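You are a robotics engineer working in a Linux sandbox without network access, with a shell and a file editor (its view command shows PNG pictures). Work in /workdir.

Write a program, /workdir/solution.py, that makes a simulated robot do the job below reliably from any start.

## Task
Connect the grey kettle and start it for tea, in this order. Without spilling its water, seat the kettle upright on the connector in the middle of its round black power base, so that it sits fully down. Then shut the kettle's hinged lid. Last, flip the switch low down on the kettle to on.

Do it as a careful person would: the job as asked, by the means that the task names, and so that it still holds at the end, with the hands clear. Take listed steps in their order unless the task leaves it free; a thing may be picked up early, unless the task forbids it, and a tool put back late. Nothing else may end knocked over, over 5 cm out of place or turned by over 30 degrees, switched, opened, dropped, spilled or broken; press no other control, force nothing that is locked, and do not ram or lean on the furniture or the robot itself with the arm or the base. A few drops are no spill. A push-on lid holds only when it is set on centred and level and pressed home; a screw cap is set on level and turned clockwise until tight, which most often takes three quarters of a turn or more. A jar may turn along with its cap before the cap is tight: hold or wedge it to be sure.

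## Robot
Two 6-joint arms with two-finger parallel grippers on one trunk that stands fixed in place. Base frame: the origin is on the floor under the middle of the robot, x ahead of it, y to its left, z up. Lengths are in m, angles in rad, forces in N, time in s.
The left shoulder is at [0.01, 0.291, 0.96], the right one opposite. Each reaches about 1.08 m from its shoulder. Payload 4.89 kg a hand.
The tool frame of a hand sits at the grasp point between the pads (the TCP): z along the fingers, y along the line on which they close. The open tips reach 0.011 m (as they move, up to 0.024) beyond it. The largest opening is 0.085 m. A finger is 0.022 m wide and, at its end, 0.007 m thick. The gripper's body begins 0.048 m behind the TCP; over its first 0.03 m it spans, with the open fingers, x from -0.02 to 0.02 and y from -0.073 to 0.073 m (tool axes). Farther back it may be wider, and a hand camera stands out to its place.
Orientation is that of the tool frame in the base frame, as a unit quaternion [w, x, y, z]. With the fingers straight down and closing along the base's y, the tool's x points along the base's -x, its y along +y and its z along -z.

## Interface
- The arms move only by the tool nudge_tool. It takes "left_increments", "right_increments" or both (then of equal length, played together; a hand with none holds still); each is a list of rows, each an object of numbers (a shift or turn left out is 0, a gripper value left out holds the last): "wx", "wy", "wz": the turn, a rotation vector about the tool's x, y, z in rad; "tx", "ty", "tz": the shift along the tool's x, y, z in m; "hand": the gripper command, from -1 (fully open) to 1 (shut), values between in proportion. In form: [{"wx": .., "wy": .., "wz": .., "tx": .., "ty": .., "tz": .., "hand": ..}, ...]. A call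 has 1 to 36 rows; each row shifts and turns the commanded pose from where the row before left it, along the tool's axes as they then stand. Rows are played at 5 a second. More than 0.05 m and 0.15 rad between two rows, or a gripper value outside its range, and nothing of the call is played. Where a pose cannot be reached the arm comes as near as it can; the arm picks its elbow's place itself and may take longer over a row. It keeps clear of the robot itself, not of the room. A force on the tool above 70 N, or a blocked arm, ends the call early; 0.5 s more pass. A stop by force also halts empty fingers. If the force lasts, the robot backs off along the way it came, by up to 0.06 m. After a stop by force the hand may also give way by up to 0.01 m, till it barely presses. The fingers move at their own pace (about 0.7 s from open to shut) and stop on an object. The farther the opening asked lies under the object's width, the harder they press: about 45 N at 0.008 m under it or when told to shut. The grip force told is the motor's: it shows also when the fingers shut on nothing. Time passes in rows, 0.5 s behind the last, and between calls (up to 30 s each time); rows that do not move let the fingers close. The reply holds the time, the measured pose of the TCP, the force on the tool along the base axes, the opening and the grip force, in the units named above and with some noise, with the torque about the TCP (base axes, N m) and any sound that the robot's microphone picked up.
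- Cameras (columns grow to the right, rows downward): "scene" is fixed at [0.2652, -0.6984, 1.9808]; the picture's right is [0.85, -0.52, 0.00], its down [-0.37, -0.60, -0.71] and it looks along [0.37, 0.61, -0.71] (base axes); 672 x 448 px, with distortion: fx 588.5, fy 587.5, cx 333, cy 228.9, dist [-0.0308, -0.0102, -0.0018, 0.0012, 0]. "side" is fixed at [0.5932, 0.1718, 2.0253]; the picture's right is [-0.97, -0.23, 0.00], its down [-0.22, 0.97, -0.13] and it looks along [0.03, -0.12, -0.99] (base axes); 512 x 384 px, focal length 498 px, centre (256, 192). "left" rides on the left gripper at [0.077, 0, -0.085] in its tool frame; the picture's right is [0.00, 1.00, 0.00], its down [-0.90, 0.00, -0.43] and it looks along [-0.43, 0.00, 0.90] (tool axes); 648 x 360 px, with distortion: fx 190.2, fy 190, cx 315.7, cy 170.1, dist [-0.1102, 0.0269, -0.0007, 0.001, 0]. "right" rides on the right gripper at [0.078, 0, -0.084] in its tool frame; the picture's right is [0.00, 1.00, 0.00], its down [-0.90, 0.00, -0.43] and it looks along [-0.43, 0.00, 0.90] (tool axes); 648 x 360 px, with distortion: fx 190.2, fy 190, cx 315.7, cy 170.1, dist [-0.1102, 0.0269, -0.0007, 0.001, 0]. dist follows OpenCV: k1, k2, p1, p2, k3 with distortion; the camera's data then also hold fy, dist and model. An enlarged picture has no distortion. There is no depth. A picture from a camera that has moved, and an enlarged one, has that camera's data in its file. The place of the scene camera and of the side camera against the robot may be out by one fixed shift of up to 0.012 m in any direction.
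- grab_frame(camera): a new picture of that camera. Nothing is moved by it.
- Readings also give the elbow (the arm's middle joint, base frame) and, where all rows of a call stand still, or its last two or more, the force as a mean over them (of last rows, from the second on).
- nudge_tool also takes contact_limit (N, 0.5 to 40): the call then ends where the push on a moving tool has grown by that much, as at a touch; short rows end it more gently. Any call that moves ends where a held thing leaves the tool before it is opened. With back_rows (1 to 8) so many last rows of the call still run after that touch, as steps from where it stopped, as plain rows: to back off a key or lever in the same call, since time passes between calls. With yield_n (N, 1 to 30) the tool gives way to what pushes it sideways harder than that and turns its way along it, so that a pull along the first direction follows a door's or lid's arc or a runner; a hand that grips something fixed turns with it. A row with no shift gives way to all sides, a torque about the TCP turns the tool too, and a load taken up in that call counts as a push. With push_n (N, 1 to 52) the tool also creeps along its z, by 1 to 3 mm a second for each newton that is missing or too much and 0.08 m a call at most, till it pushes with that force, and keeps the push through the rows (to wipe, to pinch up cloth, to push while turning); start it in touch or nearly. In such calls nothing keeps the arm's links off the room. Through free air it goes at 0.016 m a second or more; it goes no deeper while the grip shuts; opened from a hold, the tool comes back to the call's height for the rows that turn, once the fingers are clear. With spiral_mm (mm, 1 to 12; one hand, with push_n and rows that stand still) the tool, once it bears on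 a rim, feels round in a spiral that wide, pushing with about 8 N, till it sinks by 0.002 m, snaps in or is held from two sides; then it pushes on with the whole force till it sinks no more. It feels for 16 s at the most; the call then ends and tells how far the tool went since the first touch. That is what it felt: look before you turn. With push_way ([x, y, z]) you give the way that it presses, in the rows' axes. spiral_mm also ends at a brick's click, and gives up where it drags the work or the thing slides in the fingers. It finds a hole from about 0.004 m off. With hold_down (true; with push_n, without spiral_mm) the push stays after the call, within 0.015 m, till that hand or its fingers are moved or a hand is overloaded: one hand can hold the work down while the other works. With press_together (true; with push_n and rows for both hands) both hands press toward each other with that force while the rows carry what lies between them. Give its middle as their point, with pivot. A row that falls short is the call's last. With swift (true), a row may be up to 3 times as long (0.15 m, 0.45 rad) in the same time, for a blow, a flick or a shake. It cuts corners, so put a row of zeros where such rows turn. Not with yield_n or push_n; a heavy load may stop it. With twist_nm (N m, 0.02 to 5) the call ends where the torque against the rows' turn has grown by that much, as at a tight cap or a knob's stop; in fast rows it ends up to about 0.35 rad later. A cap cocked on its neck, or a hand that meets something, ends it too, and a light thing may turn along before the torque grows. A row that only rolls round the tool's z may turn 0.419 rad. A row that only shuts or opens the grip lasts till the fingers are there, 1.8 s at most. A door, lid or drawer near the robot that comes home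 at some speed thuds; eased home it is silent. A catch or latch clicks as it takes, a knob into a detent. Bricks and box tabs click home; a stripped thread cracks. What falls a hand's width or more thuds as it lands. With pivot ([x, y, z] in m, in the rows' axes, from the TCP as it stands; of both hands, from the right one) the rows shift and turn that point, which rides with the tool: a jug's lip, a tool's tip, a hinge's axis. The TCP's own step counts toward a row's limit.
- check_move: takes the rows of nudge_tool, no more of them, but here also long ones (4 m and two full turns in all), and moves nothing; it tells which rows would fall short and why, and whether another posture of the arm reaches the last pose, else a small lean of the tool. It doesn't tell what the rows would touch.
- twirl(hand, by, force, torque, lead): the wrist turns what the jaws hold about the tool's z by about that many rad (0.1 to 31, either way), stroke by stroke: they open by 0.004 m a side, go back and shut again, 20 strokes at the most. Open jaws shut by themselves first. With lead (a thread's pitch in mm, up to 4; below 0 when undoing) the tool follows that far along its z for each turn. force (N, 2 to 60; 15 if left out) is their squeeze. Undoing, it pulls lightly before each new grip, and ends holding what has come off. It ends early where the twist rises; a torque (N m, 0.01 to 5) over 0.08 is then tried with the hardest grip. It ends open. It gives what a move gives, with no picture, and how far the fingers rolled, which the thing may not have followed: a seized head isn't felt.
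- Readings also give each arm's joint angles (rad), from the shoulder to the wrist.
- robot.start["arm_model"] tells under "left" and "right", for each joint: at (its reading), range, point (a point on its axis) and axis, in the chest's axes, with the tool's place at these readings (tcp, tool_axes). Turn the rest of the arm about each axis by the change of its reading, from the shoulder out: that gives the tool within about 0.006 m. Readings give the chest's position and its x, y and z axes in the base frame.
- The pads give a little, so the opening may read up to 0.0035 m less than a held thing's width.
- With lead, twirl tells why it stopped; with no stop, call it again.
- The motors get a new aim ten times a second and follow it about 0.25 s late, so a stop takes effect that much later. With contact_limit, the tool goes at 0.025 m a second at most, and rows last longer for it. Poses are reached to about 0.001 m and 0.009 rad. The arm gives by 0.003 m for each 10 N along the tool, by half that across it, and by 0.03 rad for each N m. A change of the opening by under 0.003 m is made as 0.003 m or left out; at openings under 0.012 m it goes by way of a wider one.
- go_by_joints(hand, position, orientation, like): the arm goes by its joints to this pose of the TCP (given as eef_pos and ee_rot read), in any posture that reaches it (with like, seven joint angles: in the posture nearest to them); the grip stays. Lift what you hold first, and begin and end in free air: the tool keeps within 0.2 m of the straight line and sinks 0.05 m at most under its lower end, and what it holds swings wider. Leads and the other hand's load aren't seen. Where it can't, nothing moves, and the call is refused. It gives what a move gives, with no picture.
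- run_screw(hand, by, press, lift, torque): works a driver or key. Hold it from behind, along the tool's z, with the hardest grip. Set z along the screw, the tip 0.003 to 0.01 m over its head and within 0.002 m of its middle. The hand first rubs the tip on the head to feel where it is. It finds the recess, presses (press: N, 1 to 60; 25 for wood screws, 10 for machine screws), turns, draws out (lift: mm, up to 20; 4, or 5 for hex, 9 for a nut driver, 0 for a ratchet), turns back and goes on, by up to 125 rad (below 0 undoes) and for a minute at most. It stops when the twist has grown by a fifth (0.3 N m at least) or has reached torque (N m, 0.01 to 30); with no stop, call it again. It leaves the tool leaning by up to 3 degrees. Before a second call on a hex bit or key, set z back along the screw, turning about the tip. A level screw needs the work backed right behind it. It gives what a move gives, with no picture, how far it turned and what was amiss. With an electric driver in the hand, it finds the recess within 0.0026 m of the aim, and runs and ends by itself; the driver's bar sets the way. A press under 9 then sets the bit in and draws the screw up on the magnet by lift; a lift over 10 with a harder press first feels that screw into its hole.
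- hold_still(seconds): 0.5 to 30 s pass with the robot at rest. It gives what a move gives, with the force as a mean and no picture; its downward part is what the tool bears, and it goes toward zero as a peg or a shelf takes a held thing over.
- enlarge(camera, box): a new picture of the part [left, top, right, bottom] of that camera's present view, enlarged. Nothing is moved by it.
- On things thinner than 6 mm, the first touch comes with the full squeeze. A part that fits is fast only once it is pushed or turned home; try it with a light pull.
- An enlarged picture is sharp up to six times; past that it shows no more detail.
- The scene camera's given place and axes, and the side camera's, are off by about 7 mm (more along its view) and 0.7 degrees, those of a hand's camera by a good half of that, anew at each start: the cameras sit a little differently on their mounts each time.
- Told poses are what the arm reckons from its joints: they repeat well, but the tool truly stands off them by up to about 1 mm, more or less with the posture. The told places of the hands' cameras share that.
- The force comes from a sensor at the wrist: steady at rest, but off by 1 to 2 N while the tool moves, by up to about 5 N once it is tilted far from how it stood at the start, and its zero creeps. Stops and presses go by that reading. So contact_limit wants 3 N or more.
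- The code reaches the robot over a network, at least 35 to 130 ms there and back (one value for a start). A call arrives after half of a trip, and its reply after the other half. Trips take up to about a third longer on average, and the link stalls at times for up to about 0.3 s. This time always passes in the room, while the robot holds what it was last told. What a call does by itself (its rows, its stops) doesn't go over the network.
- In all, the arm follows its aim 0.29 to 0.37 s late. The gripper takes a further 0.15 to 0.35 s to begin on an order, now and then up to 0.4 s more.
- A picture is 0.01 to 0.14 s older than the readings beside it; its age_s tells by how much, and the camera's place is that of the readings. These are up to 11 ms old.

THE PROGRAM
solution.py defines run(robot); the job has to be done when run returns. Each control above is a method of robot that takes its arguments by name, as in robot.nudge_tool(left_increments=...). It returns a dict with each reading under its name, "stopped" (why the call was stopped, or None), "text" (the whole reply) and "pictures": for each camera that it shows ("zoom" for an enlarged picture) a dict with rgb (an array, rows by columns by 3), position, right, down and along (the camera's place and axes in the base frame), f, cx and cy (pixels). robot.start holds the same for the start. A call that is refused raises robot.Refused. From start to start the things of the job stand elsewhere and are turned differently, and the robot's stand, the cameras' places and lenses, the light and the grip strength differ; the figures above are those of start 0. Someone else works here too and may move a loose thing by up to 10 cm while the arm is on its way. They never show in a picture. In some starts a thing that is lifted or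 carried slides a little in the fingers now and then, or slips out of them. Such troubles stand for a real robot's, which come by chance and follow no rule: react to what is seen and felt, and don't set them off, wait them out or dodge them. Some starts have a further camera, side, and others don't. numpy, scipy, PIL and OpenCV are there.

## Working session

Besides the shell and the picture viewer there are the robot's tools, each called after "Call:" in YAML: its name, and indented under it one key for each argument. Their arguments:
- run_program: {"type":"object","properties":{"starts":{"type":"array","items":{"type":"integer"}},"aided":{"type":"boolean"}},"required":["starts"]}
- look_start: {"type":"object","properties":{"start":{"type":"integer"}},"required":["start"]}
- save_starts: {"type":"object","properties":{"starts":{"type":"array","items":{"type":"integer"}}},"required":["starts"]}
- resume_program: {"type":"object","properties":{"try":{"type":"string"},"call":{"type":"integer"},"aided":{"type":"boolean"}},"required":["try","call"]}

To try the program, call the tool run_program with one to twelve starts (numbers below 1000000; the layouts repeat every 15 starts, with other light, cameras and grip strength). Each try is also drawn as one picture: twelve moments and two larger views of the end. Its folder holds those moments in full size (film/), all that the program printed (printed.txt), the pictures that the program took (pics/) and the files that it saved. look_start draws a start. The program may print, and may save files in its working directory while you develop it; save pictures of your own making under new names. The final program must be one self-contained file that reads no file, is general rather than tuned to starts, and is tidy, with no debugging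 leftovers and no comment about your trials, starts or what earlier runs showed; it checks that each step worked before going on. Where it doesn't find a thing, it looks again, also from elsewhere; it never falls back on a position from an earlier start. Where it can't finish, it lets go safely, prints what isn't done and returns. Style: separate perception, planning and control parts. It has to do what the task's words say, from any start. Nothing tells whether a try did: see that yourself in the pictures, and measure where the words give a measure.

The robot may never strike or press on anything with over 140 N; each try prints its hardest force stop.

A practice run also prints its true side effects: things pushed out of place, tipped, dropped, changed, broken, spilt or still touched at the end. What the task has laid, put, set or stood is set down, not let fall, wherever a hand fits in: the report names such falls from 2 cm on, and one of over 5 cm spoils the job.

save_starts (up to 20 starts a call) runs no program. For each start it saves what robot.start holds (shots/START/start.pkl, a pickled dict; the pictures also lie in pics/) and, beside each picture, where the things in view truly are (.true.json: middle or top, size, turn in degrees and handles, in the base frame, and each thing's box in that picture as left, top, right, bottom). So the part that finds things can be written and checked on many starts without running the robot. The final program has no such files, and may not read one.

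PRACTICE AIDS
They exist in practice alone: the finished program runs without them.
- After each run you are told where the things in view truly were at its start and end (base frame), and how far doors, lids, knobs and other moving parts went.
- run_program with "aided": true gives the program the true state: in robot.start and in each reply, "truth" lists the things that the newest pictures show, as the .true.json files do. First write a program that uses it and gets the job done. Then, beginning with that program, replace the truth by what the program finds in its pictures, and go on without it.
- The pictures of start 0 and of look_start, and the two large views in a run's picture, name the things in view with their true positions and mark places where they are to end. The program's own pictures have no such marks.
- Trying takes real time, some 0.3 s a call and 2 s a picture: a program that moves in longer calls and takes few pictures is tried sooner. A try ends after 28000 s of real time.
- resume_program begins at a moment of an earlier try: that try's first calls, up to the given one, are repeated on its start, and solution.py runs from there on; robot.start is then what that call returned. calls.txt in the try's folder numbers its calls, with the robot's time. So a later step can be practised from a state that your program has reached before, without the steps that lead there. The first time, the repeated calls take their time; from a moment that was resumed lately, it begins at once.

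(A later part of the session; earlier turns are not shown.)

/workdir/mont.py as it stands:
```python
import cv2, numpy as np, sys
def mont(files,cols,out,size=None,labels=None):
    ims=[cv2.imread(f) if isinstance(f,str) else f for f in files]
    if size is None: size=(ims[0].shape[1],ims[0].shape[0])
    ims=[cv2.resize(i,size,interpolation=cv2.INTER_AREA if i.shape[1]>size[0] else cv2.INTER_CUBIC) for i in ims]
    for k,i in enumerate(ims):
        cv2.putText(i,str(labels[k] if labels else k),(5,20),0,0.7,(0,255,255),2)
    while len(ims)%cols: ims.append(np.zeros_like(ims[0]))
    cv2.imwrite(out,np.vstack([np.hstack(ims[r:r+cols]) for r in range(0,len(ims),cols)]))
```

View /workdir/view/a.png

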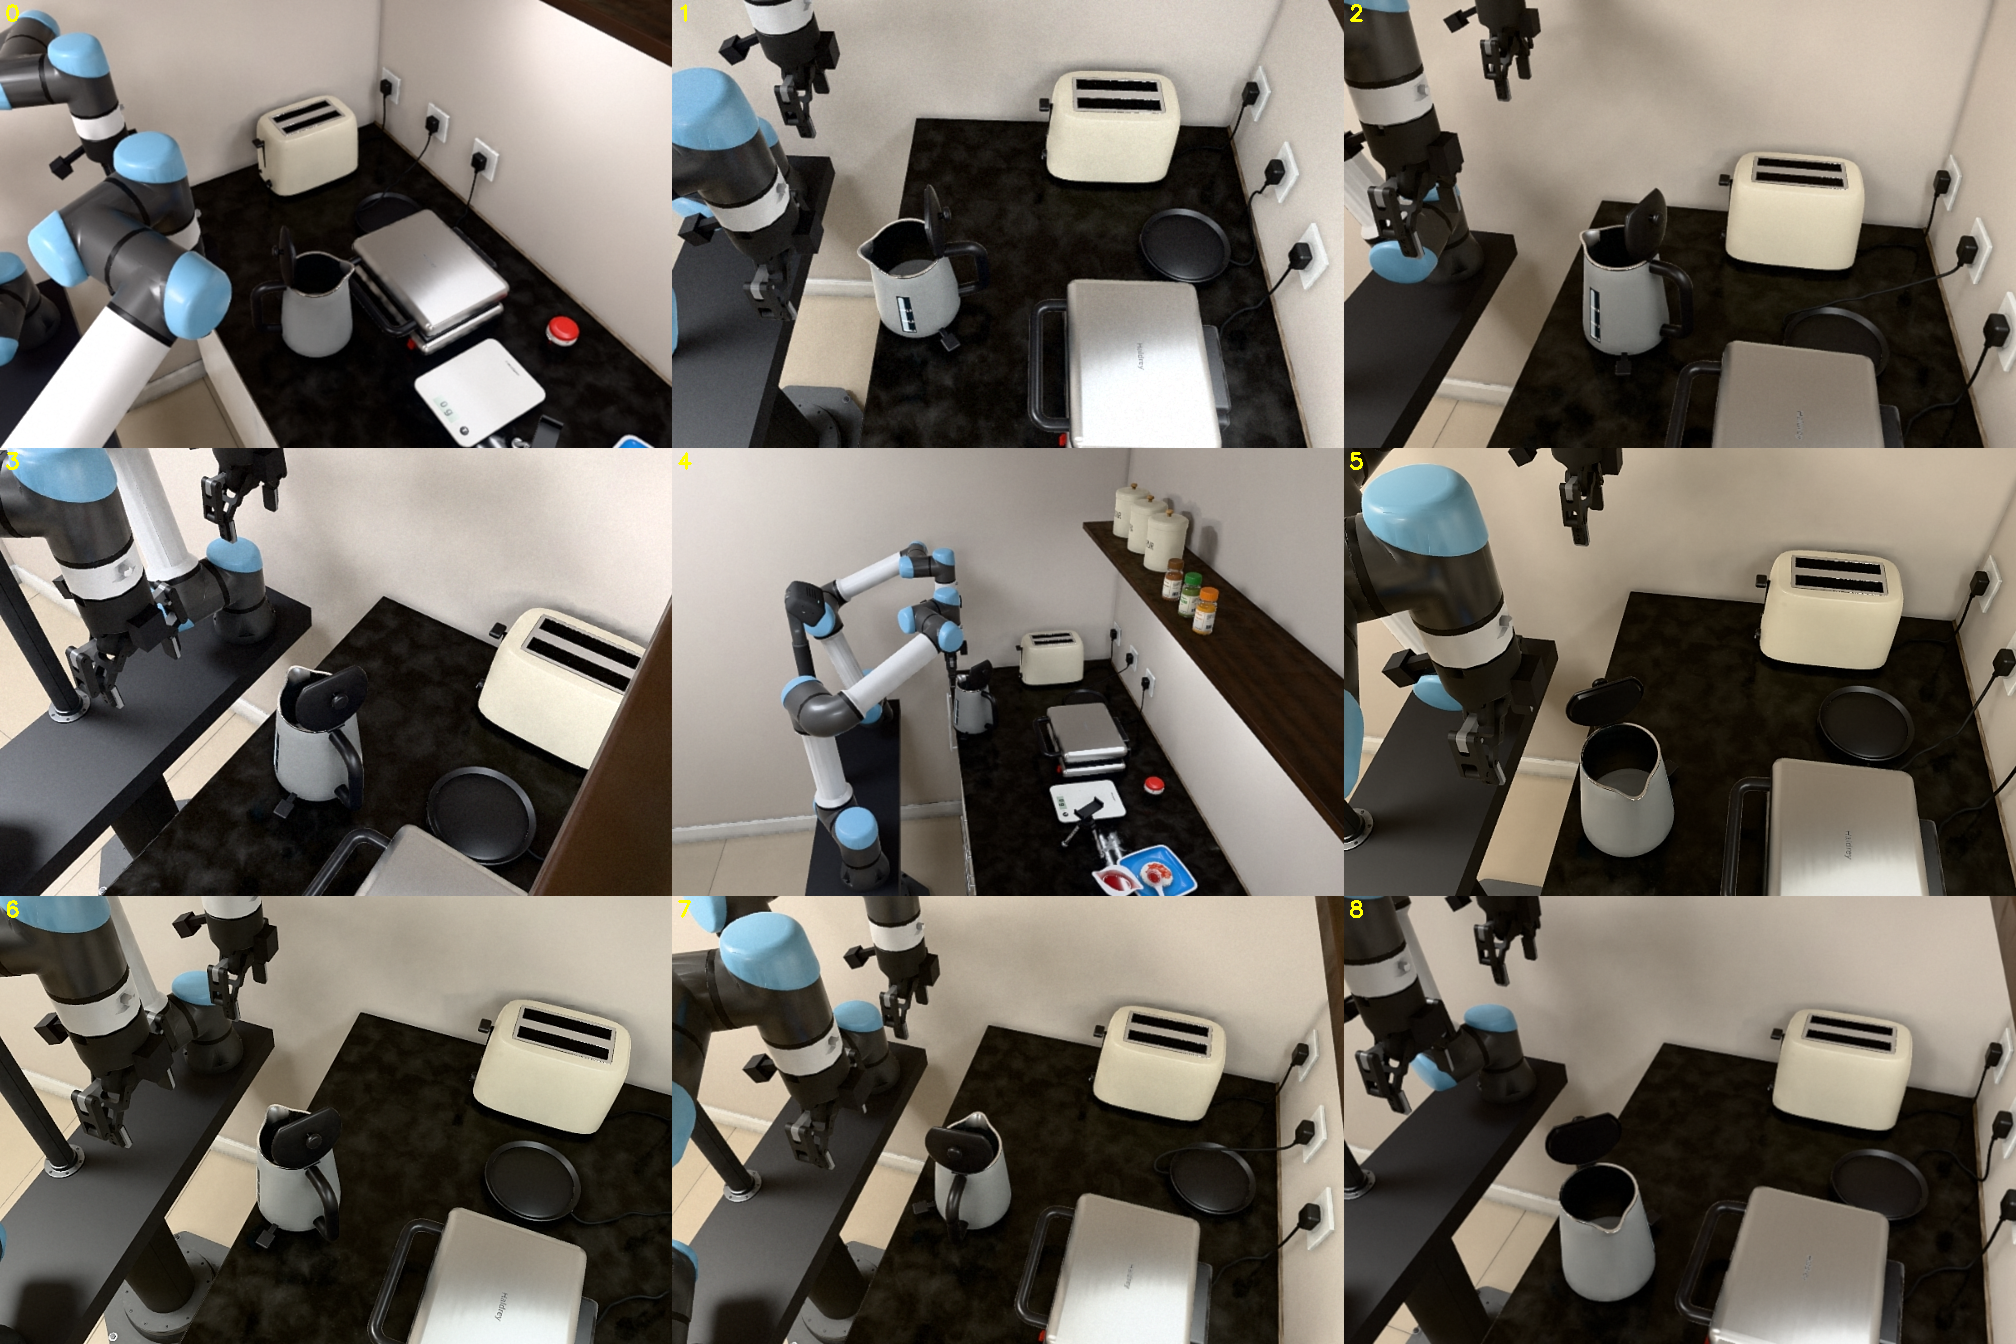

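View /workdir/view/b.png

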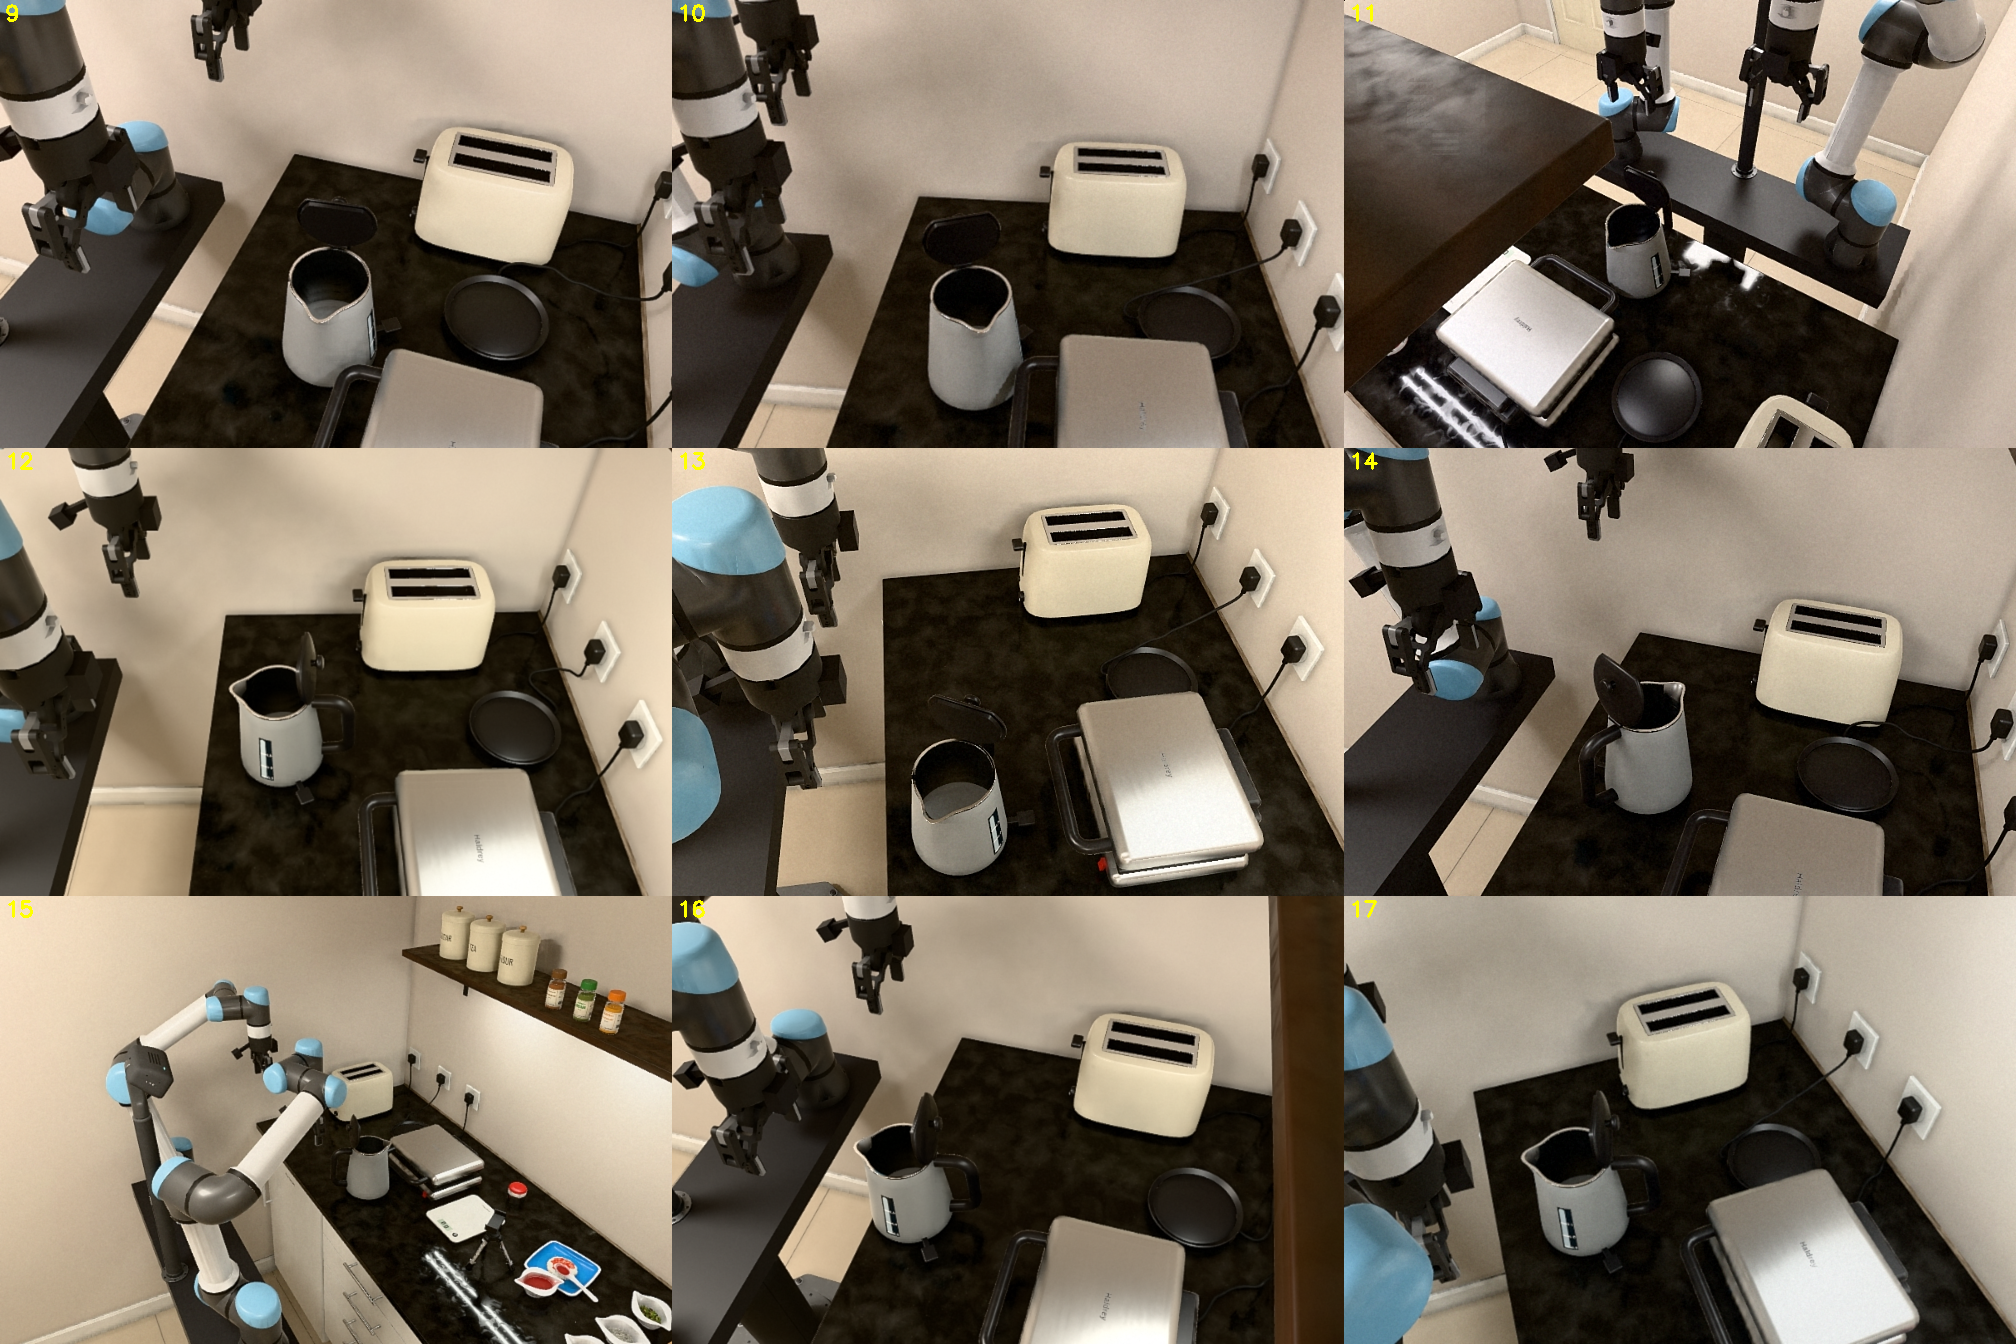

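```bash
cd /workdir; cat > solution.py <<'E'
import numpy as np, cv2, pickle
def run(robot):
    s=robot.start
    print([m for m in dir(robot) if not m.startswith('_')])
    print(s['truth'])
    r=robot.grab_frame(camera='scene'); print(r['text']); print(r.keys())
    T={t['name']:t for t in r['truth']} if isinstance(r['truth'],list) else r['truth']
    print(T)
    out={}
    for cam in ('scene','side'):
        p=s['pictures'][cam]
        for n,c,h in (('k',np.array(T['kettle']['centre'])+[0,0,0.05],0.2),('b',np.array(T['kettle base']['centre']),0.13)):
            d=c-p['position']; z=d@p['along']; u=p['cx']+p['f']*(d@p['right'])/z; v=p['cy']+p['f']*(d@p['down'])/z
            w=p['f']*h/z
            try:
                r=robot.enlarge(camera=cam,box=[int(u-w),int(v-w),int(u+w),int(v+w)])
                print(r['text']); z=r['pictures']['zoom']; print({a:(b.shape if a=='rgb' else b) for a,b in z.items()})
            except robot.Refused as e: print('refused',e)
    r=robot.nudge_tool(left_increments=[{'tz':-0.02}]); print(r['text'], r.keys(), r['pictures'].keys())
    r=robot.check_move(left_increments=[{'tx':-0.5},{'tx':-0.3}]); print(r)
E
```

```text
(no output)
```

Call:
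run_program:
  starts: [12]
  aided: true

```text
start 12: the program ran to its end; ended at 2 s after 7 calls; force stops 0; side effects: none; picture: runs/002_start12/film.png
truly, at the start (base frame, m): kettle middle [0.62, 0.19, 0.998], turned -7.0 degrees; kettle base middle [1.05, 0.24, 0.911], turned -67.0 degrees; kettle lid middle [0.642, 0.188, 1.156], turned to 82.0 degrees (shut 0.0, open 82.0); kettle switch middle [0.633, 0.092, 0.922], turned to 0.0 degrees (shut 0.0, open 14.0)
truly, at the end (base frame, m): kettle middle [0.62, 0.19, 0.998], turned -7.0 degrees; kettle base middle [1.05, 0.24, 0.911], turned -67.0 degrees; kettle lid middle [0.642, 0.188, 1.156], turned to 82.0 degrees (shut 0.0, open 82.0); kettle switch middle [0.633, 0.092, 0.922], turned to 0.0 degrees (shut 0.0, open 14.0)
truly, parts that move: kettle lid turns from 0 (shut) to 82 (open) degrees: 82 at the start, 82 to 82 on the way, 82 at the end; kettle switch turns from 0 (shut) to 14 (open) degrees: 0 at the start, 0 to 0 on the way, 0 at the end
 0.5094, -0.5745]), 'along': array([ 0.4497, -0.3576, -0.8185]), 'f': 1792.6, 'cx': 735.2, 'cy': 268.5, 'age_s': 0.046, 'rgb': (384, 512, 3)}
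t: 1.6
left_eef_pos: [0.3838, 0.2781, 1.3064]
left_ee_rot: [0.001, 0.001, 1.0, -0.002]
left_contact_force: [0.6, -0.1, -0.6]
left_wrist_torque: [0.01, 0.09, 0.0]
left_width: 0.0852
left_grip_force: 0.0
left_joint angles: [0.023, -0.29, 0.0, 1.381, 1.093, 1.567, 0.021]
left_elbow: [-0.0619, 0.416, 1.367]
right_eef_pos: [0.3836, -0.0519, 1.3215]
right_ee_rot: [-0.001, -0.002, 1.0, 0.0]
right_contact_force: [-0.1, 0.0, -0.1]
right_wrist_torque: [0.01, -0.01, -0.01]
right_width: 0.0852
right_grip_force: 0.1
right_joint angles: [0.572, 0.054, 0.0, 1.042, 1.094, 1.571, 0.571]
right_elbow: [0.0761, -0.4019, 1.3841]
left joints allow a turn about the tool's z of: [2.967, -2.967]
chest position: [0.0002, 0.0, 0.96]
chest axes: [[1.0, 0.0, -0.0001], [0.0, 1.0, 0.0], [0.0001, 0.0, 1.0]] dict_keys(['stopped', 'text', 't', 'left_eef_pos', 'left_ee_rot', 'left_contact_force', 'left_wrist_torque', 'left_width', 'left_grip_force', 'left_joint angles', 'left_elbow', 'right_eef_pos', 'right_ee_rot', 'right_contact_force', 'right_wrist_torque', 'right_width', 'right_grip_force', 'right_joint angles', 'right_elbow', "left joints allow a turn about the tool's z of", 'chest position', 'chest axes', 'truth', 'pictures']) dict_keys([])
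{'stopped': None, 'text': 'left hand would fall short: row 1, 2 (row 1: joint 3 at its end (1 is at the shoulder); short by 0.157 m and 0.0 rad; no clear posture reaches the last pose from here)', 'left hand would fall short': 'row 1, 2 (row 1: joint 3 at its end (1 is at the shoulder); short by 0.157 m and 0.0 rad; no clear posture reaches the last pose from here)', 'truth': [{'name': 'kettle', 'centre': [0.62, 0.19, 0.998], 'size': [0.219, 0.156, 0.196], 'yaw': -7.0, 'tilt': 0, 'foot_top_z': [0.9, 1.096], 'handles': [[0.713, 0.179, 1.013]]}, {'name': 'kettle base', 'centre': [1.05, 0.24, 0.911], 'size': [0.179, 0.179, 0.023], 'yaw': -67.0, 'tilt': 0, 'foot_top_z': [0.9, 0.923]}, {'name': 'kettle lid', 'centre': [0.642, 0.188, 1.156], 'handles': [[0.663, 0.185, 1.176]], 'moves': 'turns', 'axis': [0.12, 0.99, 0.0], 'pivot': [0.65, 0.187, 1.099], 'now': 82.0, 'shut_open': [0.0, 82.0]}, {'name': 'kettle switch', 'centre': [0.633, 0.092, 0.922], 'handles': [[0.635, 0.087, 0.926]], 'moves': 'turns', 'axis': [0.92, 0.39, 0.0], 'pivot': [0.617, 0.128, 0.922], 'now': 0.0, 'shut_open': [0.0, 14.0]}], 'pictures': {}}
```

```bash
cd /workdir; ls -R runs/002_start12; head -c 1500 runs/002_start12/printed.txt; cat runs/002_start12/calls.txt; python3 -c "
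from mont import mont
import glob
f=sorted(glob.glob('runs/002_start12/pics/*zoom*.png')); print(f)
mont(f,2,'view/a.png',size=(800,600))
"
```

```text
runs/002_start12:
calls.txt
film
film.png
pics
printed.txt
solution.py

runs/002_start12/film:
00_0s.png
01_0s.png
02_0s.png
03_0s.png
04_0s.png
05_0s.png
06_0s.png
07_0s.png
08_0s.png
09_2s.png
10_2s.png
11_2s.png

runs/002_start12/pics:
000_left.json
000_left.png
000_right.json
000_right.png
000_scene.json
000_scene.png
000_side.json
000_side.png
001_scene.json
001_scene.png
002_zoom.json
002_zoom.png
003_zoom.json
003_zoom.png
004_zoom.json
004_zoom.png
005_zoom.json
005_zoom.png
['Refused', 'start']
[{'name': 'kettle', 'centre': [0.62, 0.19, 0.998], 'size': [0.219, 0.156, 0.196], 'yaw': -7.0, 'tilt': 0, 'foot_top_z': [0.9, 1.096], 'handles': [[0.713, 0.179, 1.013]]}, {'name': 'kettle base', 'centre': [1.05, 0.24, 0.911], 'size': [0.179, 0.179, 0.023], 'yaw': -67.0, 'tilt': 0, 'foot_top_z': [0.9, 0.923]}, {'name': 'kettle lid', 'centre': [0.642, 0.188, 1.156], 'handles': [[0.663, 0.185, 1.176]], 'moves': 'turns', 'axis': [0.12, 0.99, 0.0], 'pivot': [0.65, 0.187, 1.099], 'now': 82.0, 'shut_open': [0.0, 82.0]}, {'name': 'kettle switch', 'centre': [0.633, 0.092, 0.922], 'handles': [[0.635, 0.087, 0.926]], 'moves': 'turns', 'axis': [0.92, 0.39, 0.0], 'pivot': [0.617, 0.128, 0.922], 'now': 0.0, 'shut_open': [0.0, 14.0]}]
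taken
dict_keys(['stopped', 'text', 'taken', 'truth', 'pictures'])
{'kettle': {'name': 'kettle', 'centre': [0.62, 0.19, 0.998], 'size': [0.219, 0.156, 0.196], 'yaw': -7.0, 'tilt': 0, 'foot_top_z': [0.9, 1.096], 'handles': [[0.713, 0.179, 1.013]]}, 'kettle base': {'name': 'kettle base', 'centre': [1.05, 0.24, 0.911], 'size': [0.179, 0.179, 0.023], 'yaw': -67.0, 'tilt': 0, 'foot_top_z': [0.9, 0.923]}, 'kettle lid': {'name': 'kettle lid', 'centre': [0.642, 0.188, 1.156], 'handles': [[0.663, 0.185, 1.176]], 'moves': 'turns', 'axis': [0.12, 0.99, 0.0], 'pivot': [0.65, 0.187, 1.099], 'now': 82.0, 'shut_open': [0.0, 82.0]}, 'kettle switch': {'name': 'kettle switch', 'centre': [0.633, 0.092, 0.922], 'handles': [[0.635, 0.087, 0.926]], 'moves': 'tu1 0.1 s grab_frame
2 0.2 s enlarge
3 0.3 s enlarge
4 0.5 s enlarge
5 0.6 s enlarge
6 1.6 s nudge_tool
7 1.7 s check_move
['runs/002_start12/pics/002_zoom.png', 'runs/002_start12/pics/003_zoom.png', 'runs/002_start12/pics/004_zoom.png', 'runs/002_start12/pics/005_zoom.png']
```

View /workdir/view/a.png

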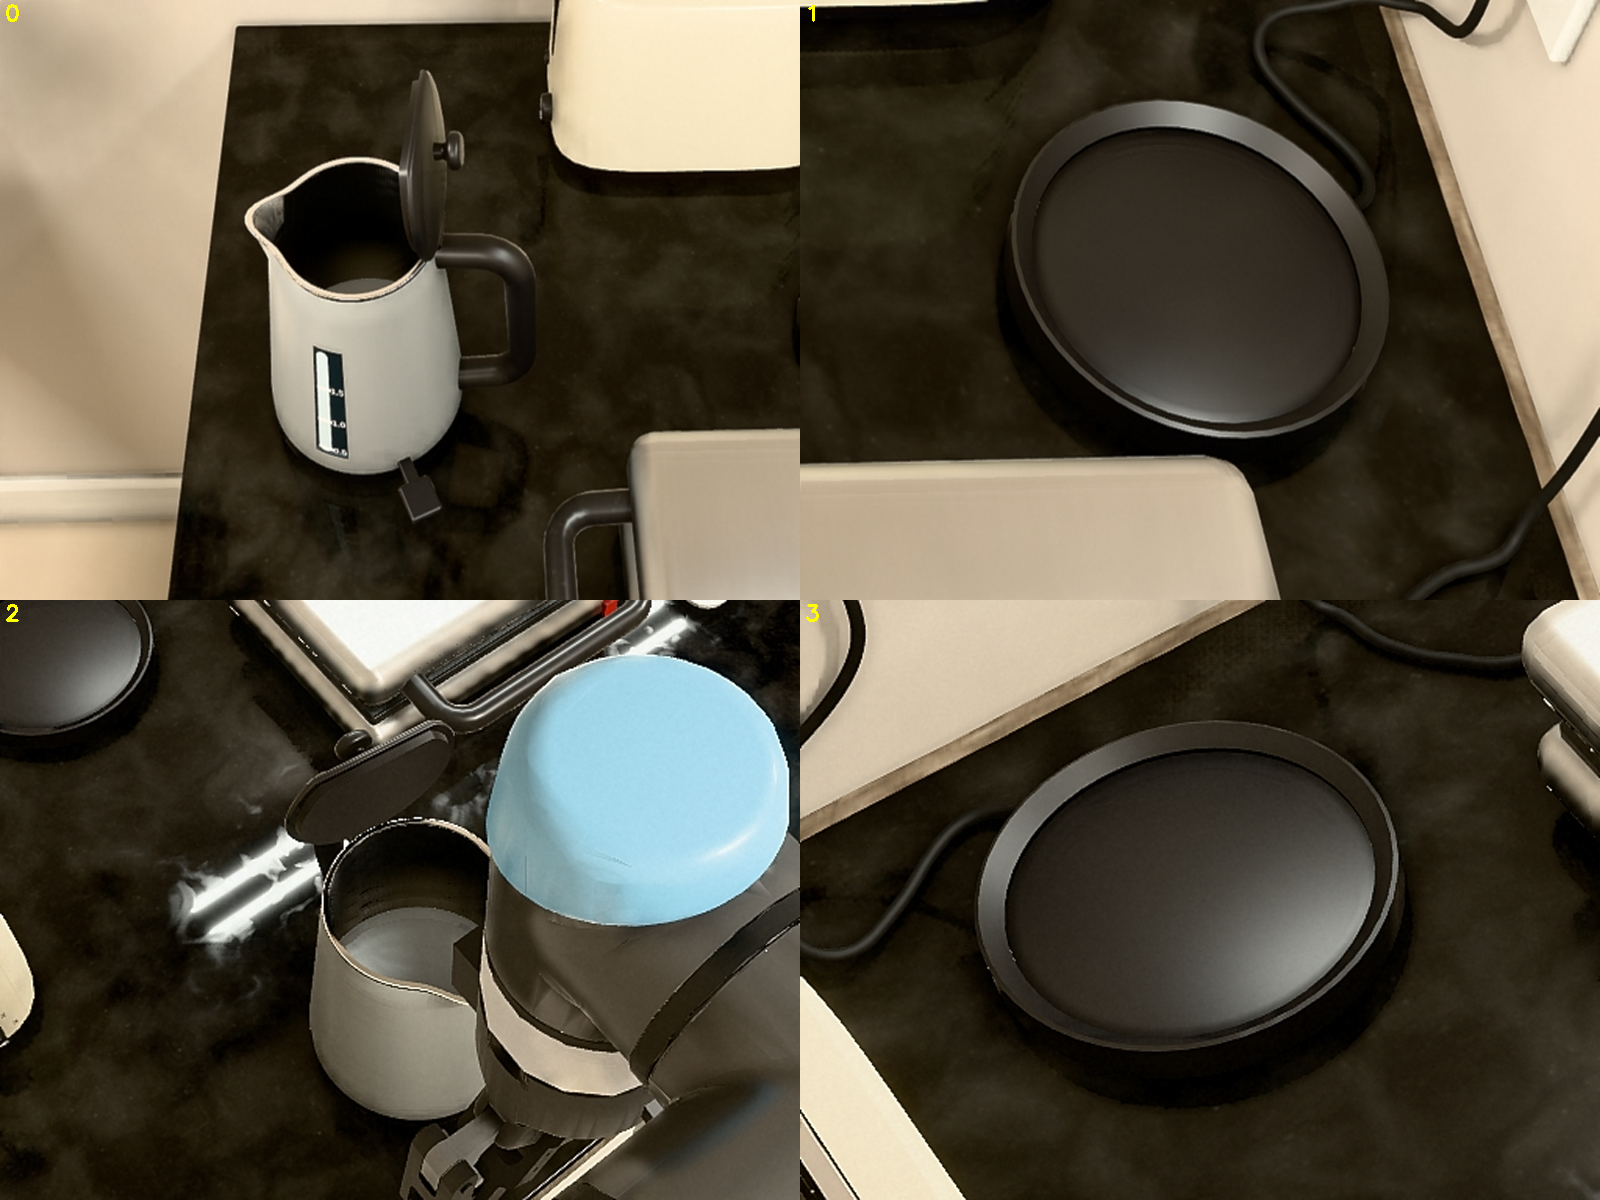

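```bash
cd /workdir; pip list 2>/dev/null | head -30; mkdir -p dev; cat > dev/lib.py <<'E'
import numpy as np, cv2, pickle
from scipy.spatial.transform import Rotation as Rot
np.set_printoptions(precision=4, suppress=True, linewidth=150)
def quat2R(q): return Rot.from_quat([q[1],q[2],q[3],q[0]]).as_matrix()
def R2quat(R):
    q=Rot.from_matrix(R).as_quat(); return [float(q[3]),float(q[0]),float(q[1]),float(q[2])]
def rv2R(v): return cv2.Rodrigues(np.asarray(v,float))[0]
def R2rv(R): return Rot.from_matrix(R).as_rotvec()
def Rz(a): return rv2R([0,0,a])
def toolR(heading,tilt,roll=0.):
    """tool leaning by tilt from straight down, pointing to heading"""
    return Rz(heading)@rv2R([0,-tilt,0])@np.diag([-1.,1,-1])@Rz(roll)
class Kin:
    def __init__(s,start,side):
        m=start['arm_model'][side]; idx=[0,1,3,4,5,6]; s.idx=idx
        C=np.array(start['chest axes']).T; c=np.array(start['chest position'])
        s.at=np.array(m['at'])[idx]; s.lim=np.array(m['range'])[idx]
        s.pt=np.array(m['point'])[idx]@C.T+c; s.ax=np.array(m['axis'])[idx]@C.T
        s.ax/=np.linalg.norm(s.ax,axis=1)[:,None]
        s.tcp=C@np.array(m['tcp'])+c; s.R0=Rot.from_matrix(C@np.array(m['tool_axes']).T).as_matrix()
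    def fk(s,q):
        R=np.eye(3); t=np.zeros(3); P=[];A=[]
        for i in range(6):
            P.append(R@s.pt[i]+t); A.append(R@s.ax[i])
            Ri=rv2R(s.ax[i]*(q[i]-s.at[i])); t=R@(s.pt[i]-Ri@s.pt[i])+t; R=R@Ri
        return R@s.tcp+t,R@s.R0,np.array(P),np.array(A)
    def ik(s,p,R,q,it=30):
        q=np.array(q,float)
        for _ in range(it):
            pp,RR,P,A=s.fk(q); e=np.r_[p-pp,0.3*cv2.Rodrigues(R@RR.T)[0].ravel()]
            if np.linalg.norm(e)<1e-4: return q,True
            J=np.vstack([np.cross(A,pp-P).T,0.3*A.T])
            dq=J.T@np.linalg.solve(J@J.T+1e-5*np.eye(6),e); dq*=min(1,0.4/np.abs(dq).max())
            q=np.clip(q+dq,s.lim[:,0],s.lim[:,1])
        return q,False
class Arm:
    def __init__(s,robot,side):
        s.robot=robot; s.side=side; s.r=robot.start; s.kin=Kin(robot.start,side) if 'arm_model' in robot.start else None
    def pose(s): return np.array(s.r[s.side+'_eef_pos']),quat2R(s.r[s.side+'_ee_rot'])
    def F(s): return np.array(s.r[s.side+'_contact_force'])
    def T(s): return np.array(s.r[s.side+'_wrist_torque'])
    def rows(s,rows,**kw):
        for i in range(0,len(rows),36):
            s.r=s.robot.nudge_tool(**{s.side+'_increments':rows[i:i+36]},**kw)
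            if s.r['stopped']: print('STOP',s.r['stopped']); break
        return s.r
    def move(s,p1,R1=None,step=0.04,rot=0.12,hand=None,**kw):
        p0,R0=s.pose(); R1=R0 if R1 is None else R1; p1=np.array(p1,float)
        w=R2rv(R0.T@R1); n=max(1,int(np.ceil(max(np.linalg.norm(p1-p0)/step,np.linalg.norm(w)/rot))))
        rows=[]
        for i in range(n):
            t=(R0@rv2R(w*i/n)).T@(p1-p0)/n
            rows.append(dict(zip(('tx','ty','tz','wx','wy','wz'),map(float,np.r_[t,w/n]))))
            if hand is not None: rows[-1]['hand']=hand
        return s.rows(rows,**kw)
    def shift(s,d,**kw): return s.move(s.pose()[0]+np.array(d),**kw)
    def grip(s,h): return s.rows([{'hand':h}])
    def still(s,t=0.5): s.r=s.robot.hold_still(seconds=t); return s.r
    def show(s,tag=''):
        p,R=s.pose(); r=s.r
        print(f"{tag:10s} t={r['t']} p={p} z={R[:,2]} F={s.F()} T={s.T()} w={r[s.side+'_width']} g={r[s.side+'_grip_force']}", r.get('sound',''))
def project(p,X):
    d=np.atleast_2d(X)-p['position']; z=d@p['along']; x=d@p['right']/z; y=d@p['down']/z
    if 'dist' in p:
        k1,k2,p1,p2,k3=p['dist']; r2=x*x+y*y; g=1+r2*(k1+r2*(k2+r2*k3))
        x,y=x*g+2*p1*x*y+p2*(r2+2*x*x),y*g+p1*(r2+2*y*y)+2*p2*x*y
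    return np.c_[p['cx']+p['f']*x,p['cy']+p.get('fy',p['f'])*y]
def ray(p,uv):
    uv=np.atleast_2d(np.array(uv,float)); K=np.array([[p['f'],0,p['cx']],[0,p.get('fy',p['f']),p['cy']],[0,0,1.]])
    xy=cv2.undistortPoints(uv[:,None],K,np.array(p.get('dist',np.zeros(5)),float))[:,0]
    d=xy[:,:1]*p['right']+xy[:,1:]*p['down']+p['along']; return d/np.linalg.norm(d,axis=1)[:,None]
def camnow(robot,cam,arm=None):
    p=dict(robot.start['pictures'][cam])
    if arm is not None:
        s=robot.start; p0=np.array(s[cam+'_eef_pos']); R0=quat2R(s[cam+'_ee_rot']); p1,R1=arm.pose(); D=R1@R0.T
        p['position']=p1+D@(p['position']-p0)
        for k in('right','down','along'): p[k]=D@p[k]
    return p
def zoom(robot,cam,c,h,arm=None):
    p=camnow(robot,cam,arm); c=np.array(c); u,v=project(p,c)[0]; w=p['f']*h/((c-p['position'])@p['along'])
    H,W=p['rgb'].shape[:2]
    try: return robot.enlarge(camera=cam,box=[int(max(0,u-w)),int(max(0,v-w)),int(min(W,u+w)),int(min(H,v+w))])
    except robot.Refused as e: print('refused',e)
def truth(r): return {t['name'].split()[-1]:t for t in r['truth']}
def kaxis(T):
    k=T['kettle']; a=np.radians(k['yaw']); return np.array(k['centre'][:2])-0.0315*np.array([np.cos(a),np.sin(a)]),a
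def loadpic(f):
    import json
    p=json.load(open(f[:-4]+'.json'))
    for k in('position','right','down','along','dist'):
        if k in p: p[k]=np.array(p[k],float)
    p['rgb']=cv2.imread(f)[:,:,::-1].copy(); return p
E
cat > dev/tri.py <<'E'
from lib import *
def tri(obs):
    A=np.zeros((3,3));b=np.zeros(3)
    for p,uv in obs:
        d=ray(p,uv)[0]; M=np.eye(3)-np.outer(d,d); A+=M; b+=M@p['position']
    return np.linalg.solve(A,b)
def onz(p,uv,z):
    d=ray(p,uv)[0]; return p['position']+d*(z-p['position'][2])/d[2]
def onx(p,uv,x):
    d=ray(p,uv)[0]; return p['position']+d*(x-p['position'][0])/d[0]
E
cd dev; python3 -c "
from tri import *
P=lambda i,c='scene':loadpic(f'../shots/{i}/pics/000_{c}.png')
for i,a,b in((1,(245,118),(556,127)),(12,(226,167),(538,163)),(13,(211,130),(516,106)),(2,(258,201),(576,225)),(5,(287,143),(629,175))):
    print(i,onz(P(i),a,0.9),onz(P(i),b,0.9))
p=P(15); c=onz(p,(405,1086-896),0.9); print('corner15',c); print('shelf back',onx(p,(440,935-896),c[0]), [onz(p,(404,951-896),z) for z in(1.35,1.4,1.45,1.5)],[onz(p,(670,1065-896),z) for z in(1.35,1.4,1.45,1.5)])
p=P(4); c=onz(p,(1111-672,658-448),0.9); print('corner4',c); print([onz(p,(1084-672,524-448),z) for z in(1.35,1.4,1.45,1.5)],[onz(p,(1342-672,822-448),z) for z in(1.35,1.4,1.45,1.5)])
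"
cat > e1.py <<'E'
def run(robot):
    L=Arm(robot,'left'); Rr=Arm(robot,'right'); T=truth(robot.start); ax,yaw=kaxis(T)
    Rr.move([0.3,-0.4,1.35]); L.r=Rr.r
    L.move([0.35,0.25,1.35])
    c=np.r_[ax,1.04]
    for k,(head,tilt,dist,roll) in enumerate([(-1.2,0.0,0.25,0),(-1.2,0.8,0.2,0),(-1.4,1.1,0.2,0)]):
        R=toolR(head,tilt,roll); along=R@np.array([-0.43,0,0.9]); cam=c-along*(dist+0.2); p=cam-R@np.array([0.077,0,-0.085])
        L.move(p,R); L.still(); L.show(str(k)); print(p)
        robot.grab_frame(camera='left')
        zoom(robot,'left',c,0.18,L)
        zoom(robot,'left',np.r_[ax+0.11*np.array([np.cos(yaw),np.sin(yaw)]),1.01],0.1,L)
    robot.grab_frame(camera='scene');robot.grab_frame(camera='side')
E
cat lib.py e1.py > ../solution.py
```

```text
1 [0.3826 0.6103 0.9   ] [1.1403 0.6104 0.9   ]
12 [0.4415 0.6275 0.9   ] [1.203 0.61  0.9  ]
13 [0.3867 0.6101 0.9   ] [1.1455 0.5904 0.9   ]
2 [0.3977 0.566  0.9   ] [1.1362 0.5878 0.9   ]
5 [0.3368 0.6573 0.9   ] [1.1456 0.6596 0.9   ]
corner15 [1.2183 0.5953 0.9   ]
shelf back [1.2183 0.4337 1.6535] [array([1.5894, 1.2161, 1.35  ]), array([1.4866, 1.0665, 1.4   ]), array([1.3837, 0.9169, 1.45  ]), array([1.2809, 0.7673, 1.5   ])] [array([ 1.6278, -0.3915,  1.35  ]), array([ 1.5229, -0.4514,  1.4   ]), array([ 1.4179, -0.5112,  1.45  ]), array([ 1.3129, -0.5711,  1.5   ])]
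corner4 [1.1896 0.6224 0.9   ]
[array([1.1981, 1.2632, 1.35  ]), array([1.1526, 1.1087, 1.4   ]), array([1.107 , 0.9541, 1.45  ]), array([1.0615, 0.7996, 1.5   ])] [array([ 1.2039, -0.8987,  1.35  ]), array([ 1.1581, -0.9404,  1.4   ]), array([ 1.1122, -0.9821,  1.45  ]), array([ 1.0664, -1.0239,  1.5   ])]
```

Call:
run_program:
  starts: [11]
  aided: true

```text
start 11: the program ran to its end; ended at 15 s after 19 calls; force stops 0; side effects: none; picture: runs/003_start11/film.png
truly, at the start (base frame, m): kettle middle [0.484, 0.008, 0.998], turned 179.0 degrees; kettle base middle [0.74, 0.217, 0.911], turned -94.0 degrees; kettle lid middle [0.462, 0.007, 1.156], turned to 82.0 degrees (shut 0.0, open 82.0); kettle switch middle [0.462, 0.105, 0.922], turned to 0.0 degrees (shut 0.0, open 14.0)
truly, at the end (base frame, m): kettle middle [0.484, 0.008, 0.998], turned 179.0 degrees; kettle base middle [0.74, 0.217, 0.911], turned -94.0 degrees; kettle lid middle [0.462, 0.007, 1.156], turned to 82.0 degrees (shut 0.0, open 82.0); kettle switch middle [0.462, 0.105, 0.922], turned to 0.0 degrees (shut 0.0, open 14.0); toaster browning dial middle [0.652, 0.45, 0.938], turned to 100.0 degrees (shut 0.0, open 250.0); toaster lever middle [0.761, 0.48, 1.026], slid to -0.0 (shut 0.0, open 0.076); toaster middle [0.792, 0.48, 0.995], turned -90.0 degrees
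truly, parts that move: kettle lid turns from 0 (shut) to 82 (open) degrees: 82 at the start, 82 to 82 on the way, 82 at the end; kettle switch turns from 0 (shut) to 14 (open) degrees: 0 at the start, 0 to 0 on the way, 0 at the end; toaster browning dial turns from 0 (shut) to 250 (open) degrees: 100 at the start, 100 to 100 on the way, 100 at the end; toaster lever slides from 0 (shut) to 76 (open) mm: -0 at the start, -0 to -0 on the way, -0 at the end
0          t=7.7 p=[0.4733 0.1157 1.3599] z=[ 0.0029  0.0077 -1.    ] F=[-0.2  0.1 -0.3] T=[-0.01 -0.03  0.  ] w=0.0851 g=0.0 
[0.4733 0.116  1.36  ]
1          t=11.0 p=[0.4201 0.2524 1.1636] z=[ 0.2602 -0.6705 -0.6948] F=[0.9 0.4 1.1] T=[ 0.11  0.15 -0.11] w=0.0851 g=0.1 
[0.42   0.253  1.1634]
STOP stopped in row 3 (left hand): the arm was blocked (forearm on something outside); the commanded pose is now the measured one
2          t=14.4 p=[0.4462 0.262  1.1139] z=[ 0.1952 -0.8061 -0.5586] F=[1.2 0.6 1. ] T=[ 0.1   0.18 -0.17] w=0.0851 g=0.0 
[0.4665 0.2914 1.0801]
```

```bash
cd /workdir; ls runs/003_start11/pics/*.png | xargs -n1 basename | tr '\n' ' '; python3 -c "
from mont import mont
import glob
f=sorted(glob.glob('runs/003_start11/pics/*.png'))[4:]
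mont([f[i] for i in (0,1,2,3,4,5,6,7,8,9,10)],3,'view/a.png',size=(648,380))
"; cat runs/003_start11/pics/*zoom.json | head -c 700
```

```text
000_left.png 000_right.png 000_scene.png 000_side.png 006_left.png 007_zoom.png 008_zoom.png 011_left.png 012_zoom.png 013_zoom.png 017_left.png 018_zoom.png 019_zoom.png 020_scene.png 021_side.png {"position": [0.4463, 0.1848, 1.441], "right": [0.9306, 0.3658, 0.0053], "down": [0.3291, -0.8433, 0.4249], "along": [0.1598, -0.3937, -0.9052], "f": 424.1, "cx": 328.3, "cy": 178.4, "age_s": 0.086}{"position": [0.4463, 0.1848, 1.441], "right": [0.9306, 0.3658, 0.0053], "down": [0.3291, -0.8433, 0.4249], "along": [0.1598, -0.3937, -0.9052], "f": 796.9, "cx": 513.6, "cy": 269.1, "age_s": 0.089}{"position": [0.3809, 0.3553, 1.1657], "right": [0.9321, 0.3622, -0.0037], "down": [0.1182, -0.2944, 0.9484], "along": [0.3424, -0.8844, -0.3172], "f": 374.4, "cx": 325.7, "cy": 181.7, "age_s": 0.075}{"position": [0.3809, 0.3553, 1.1657], "right": [0.9321, 0.3623, -0.0037], "down": [0.1182, -0.2944, 0.9
```

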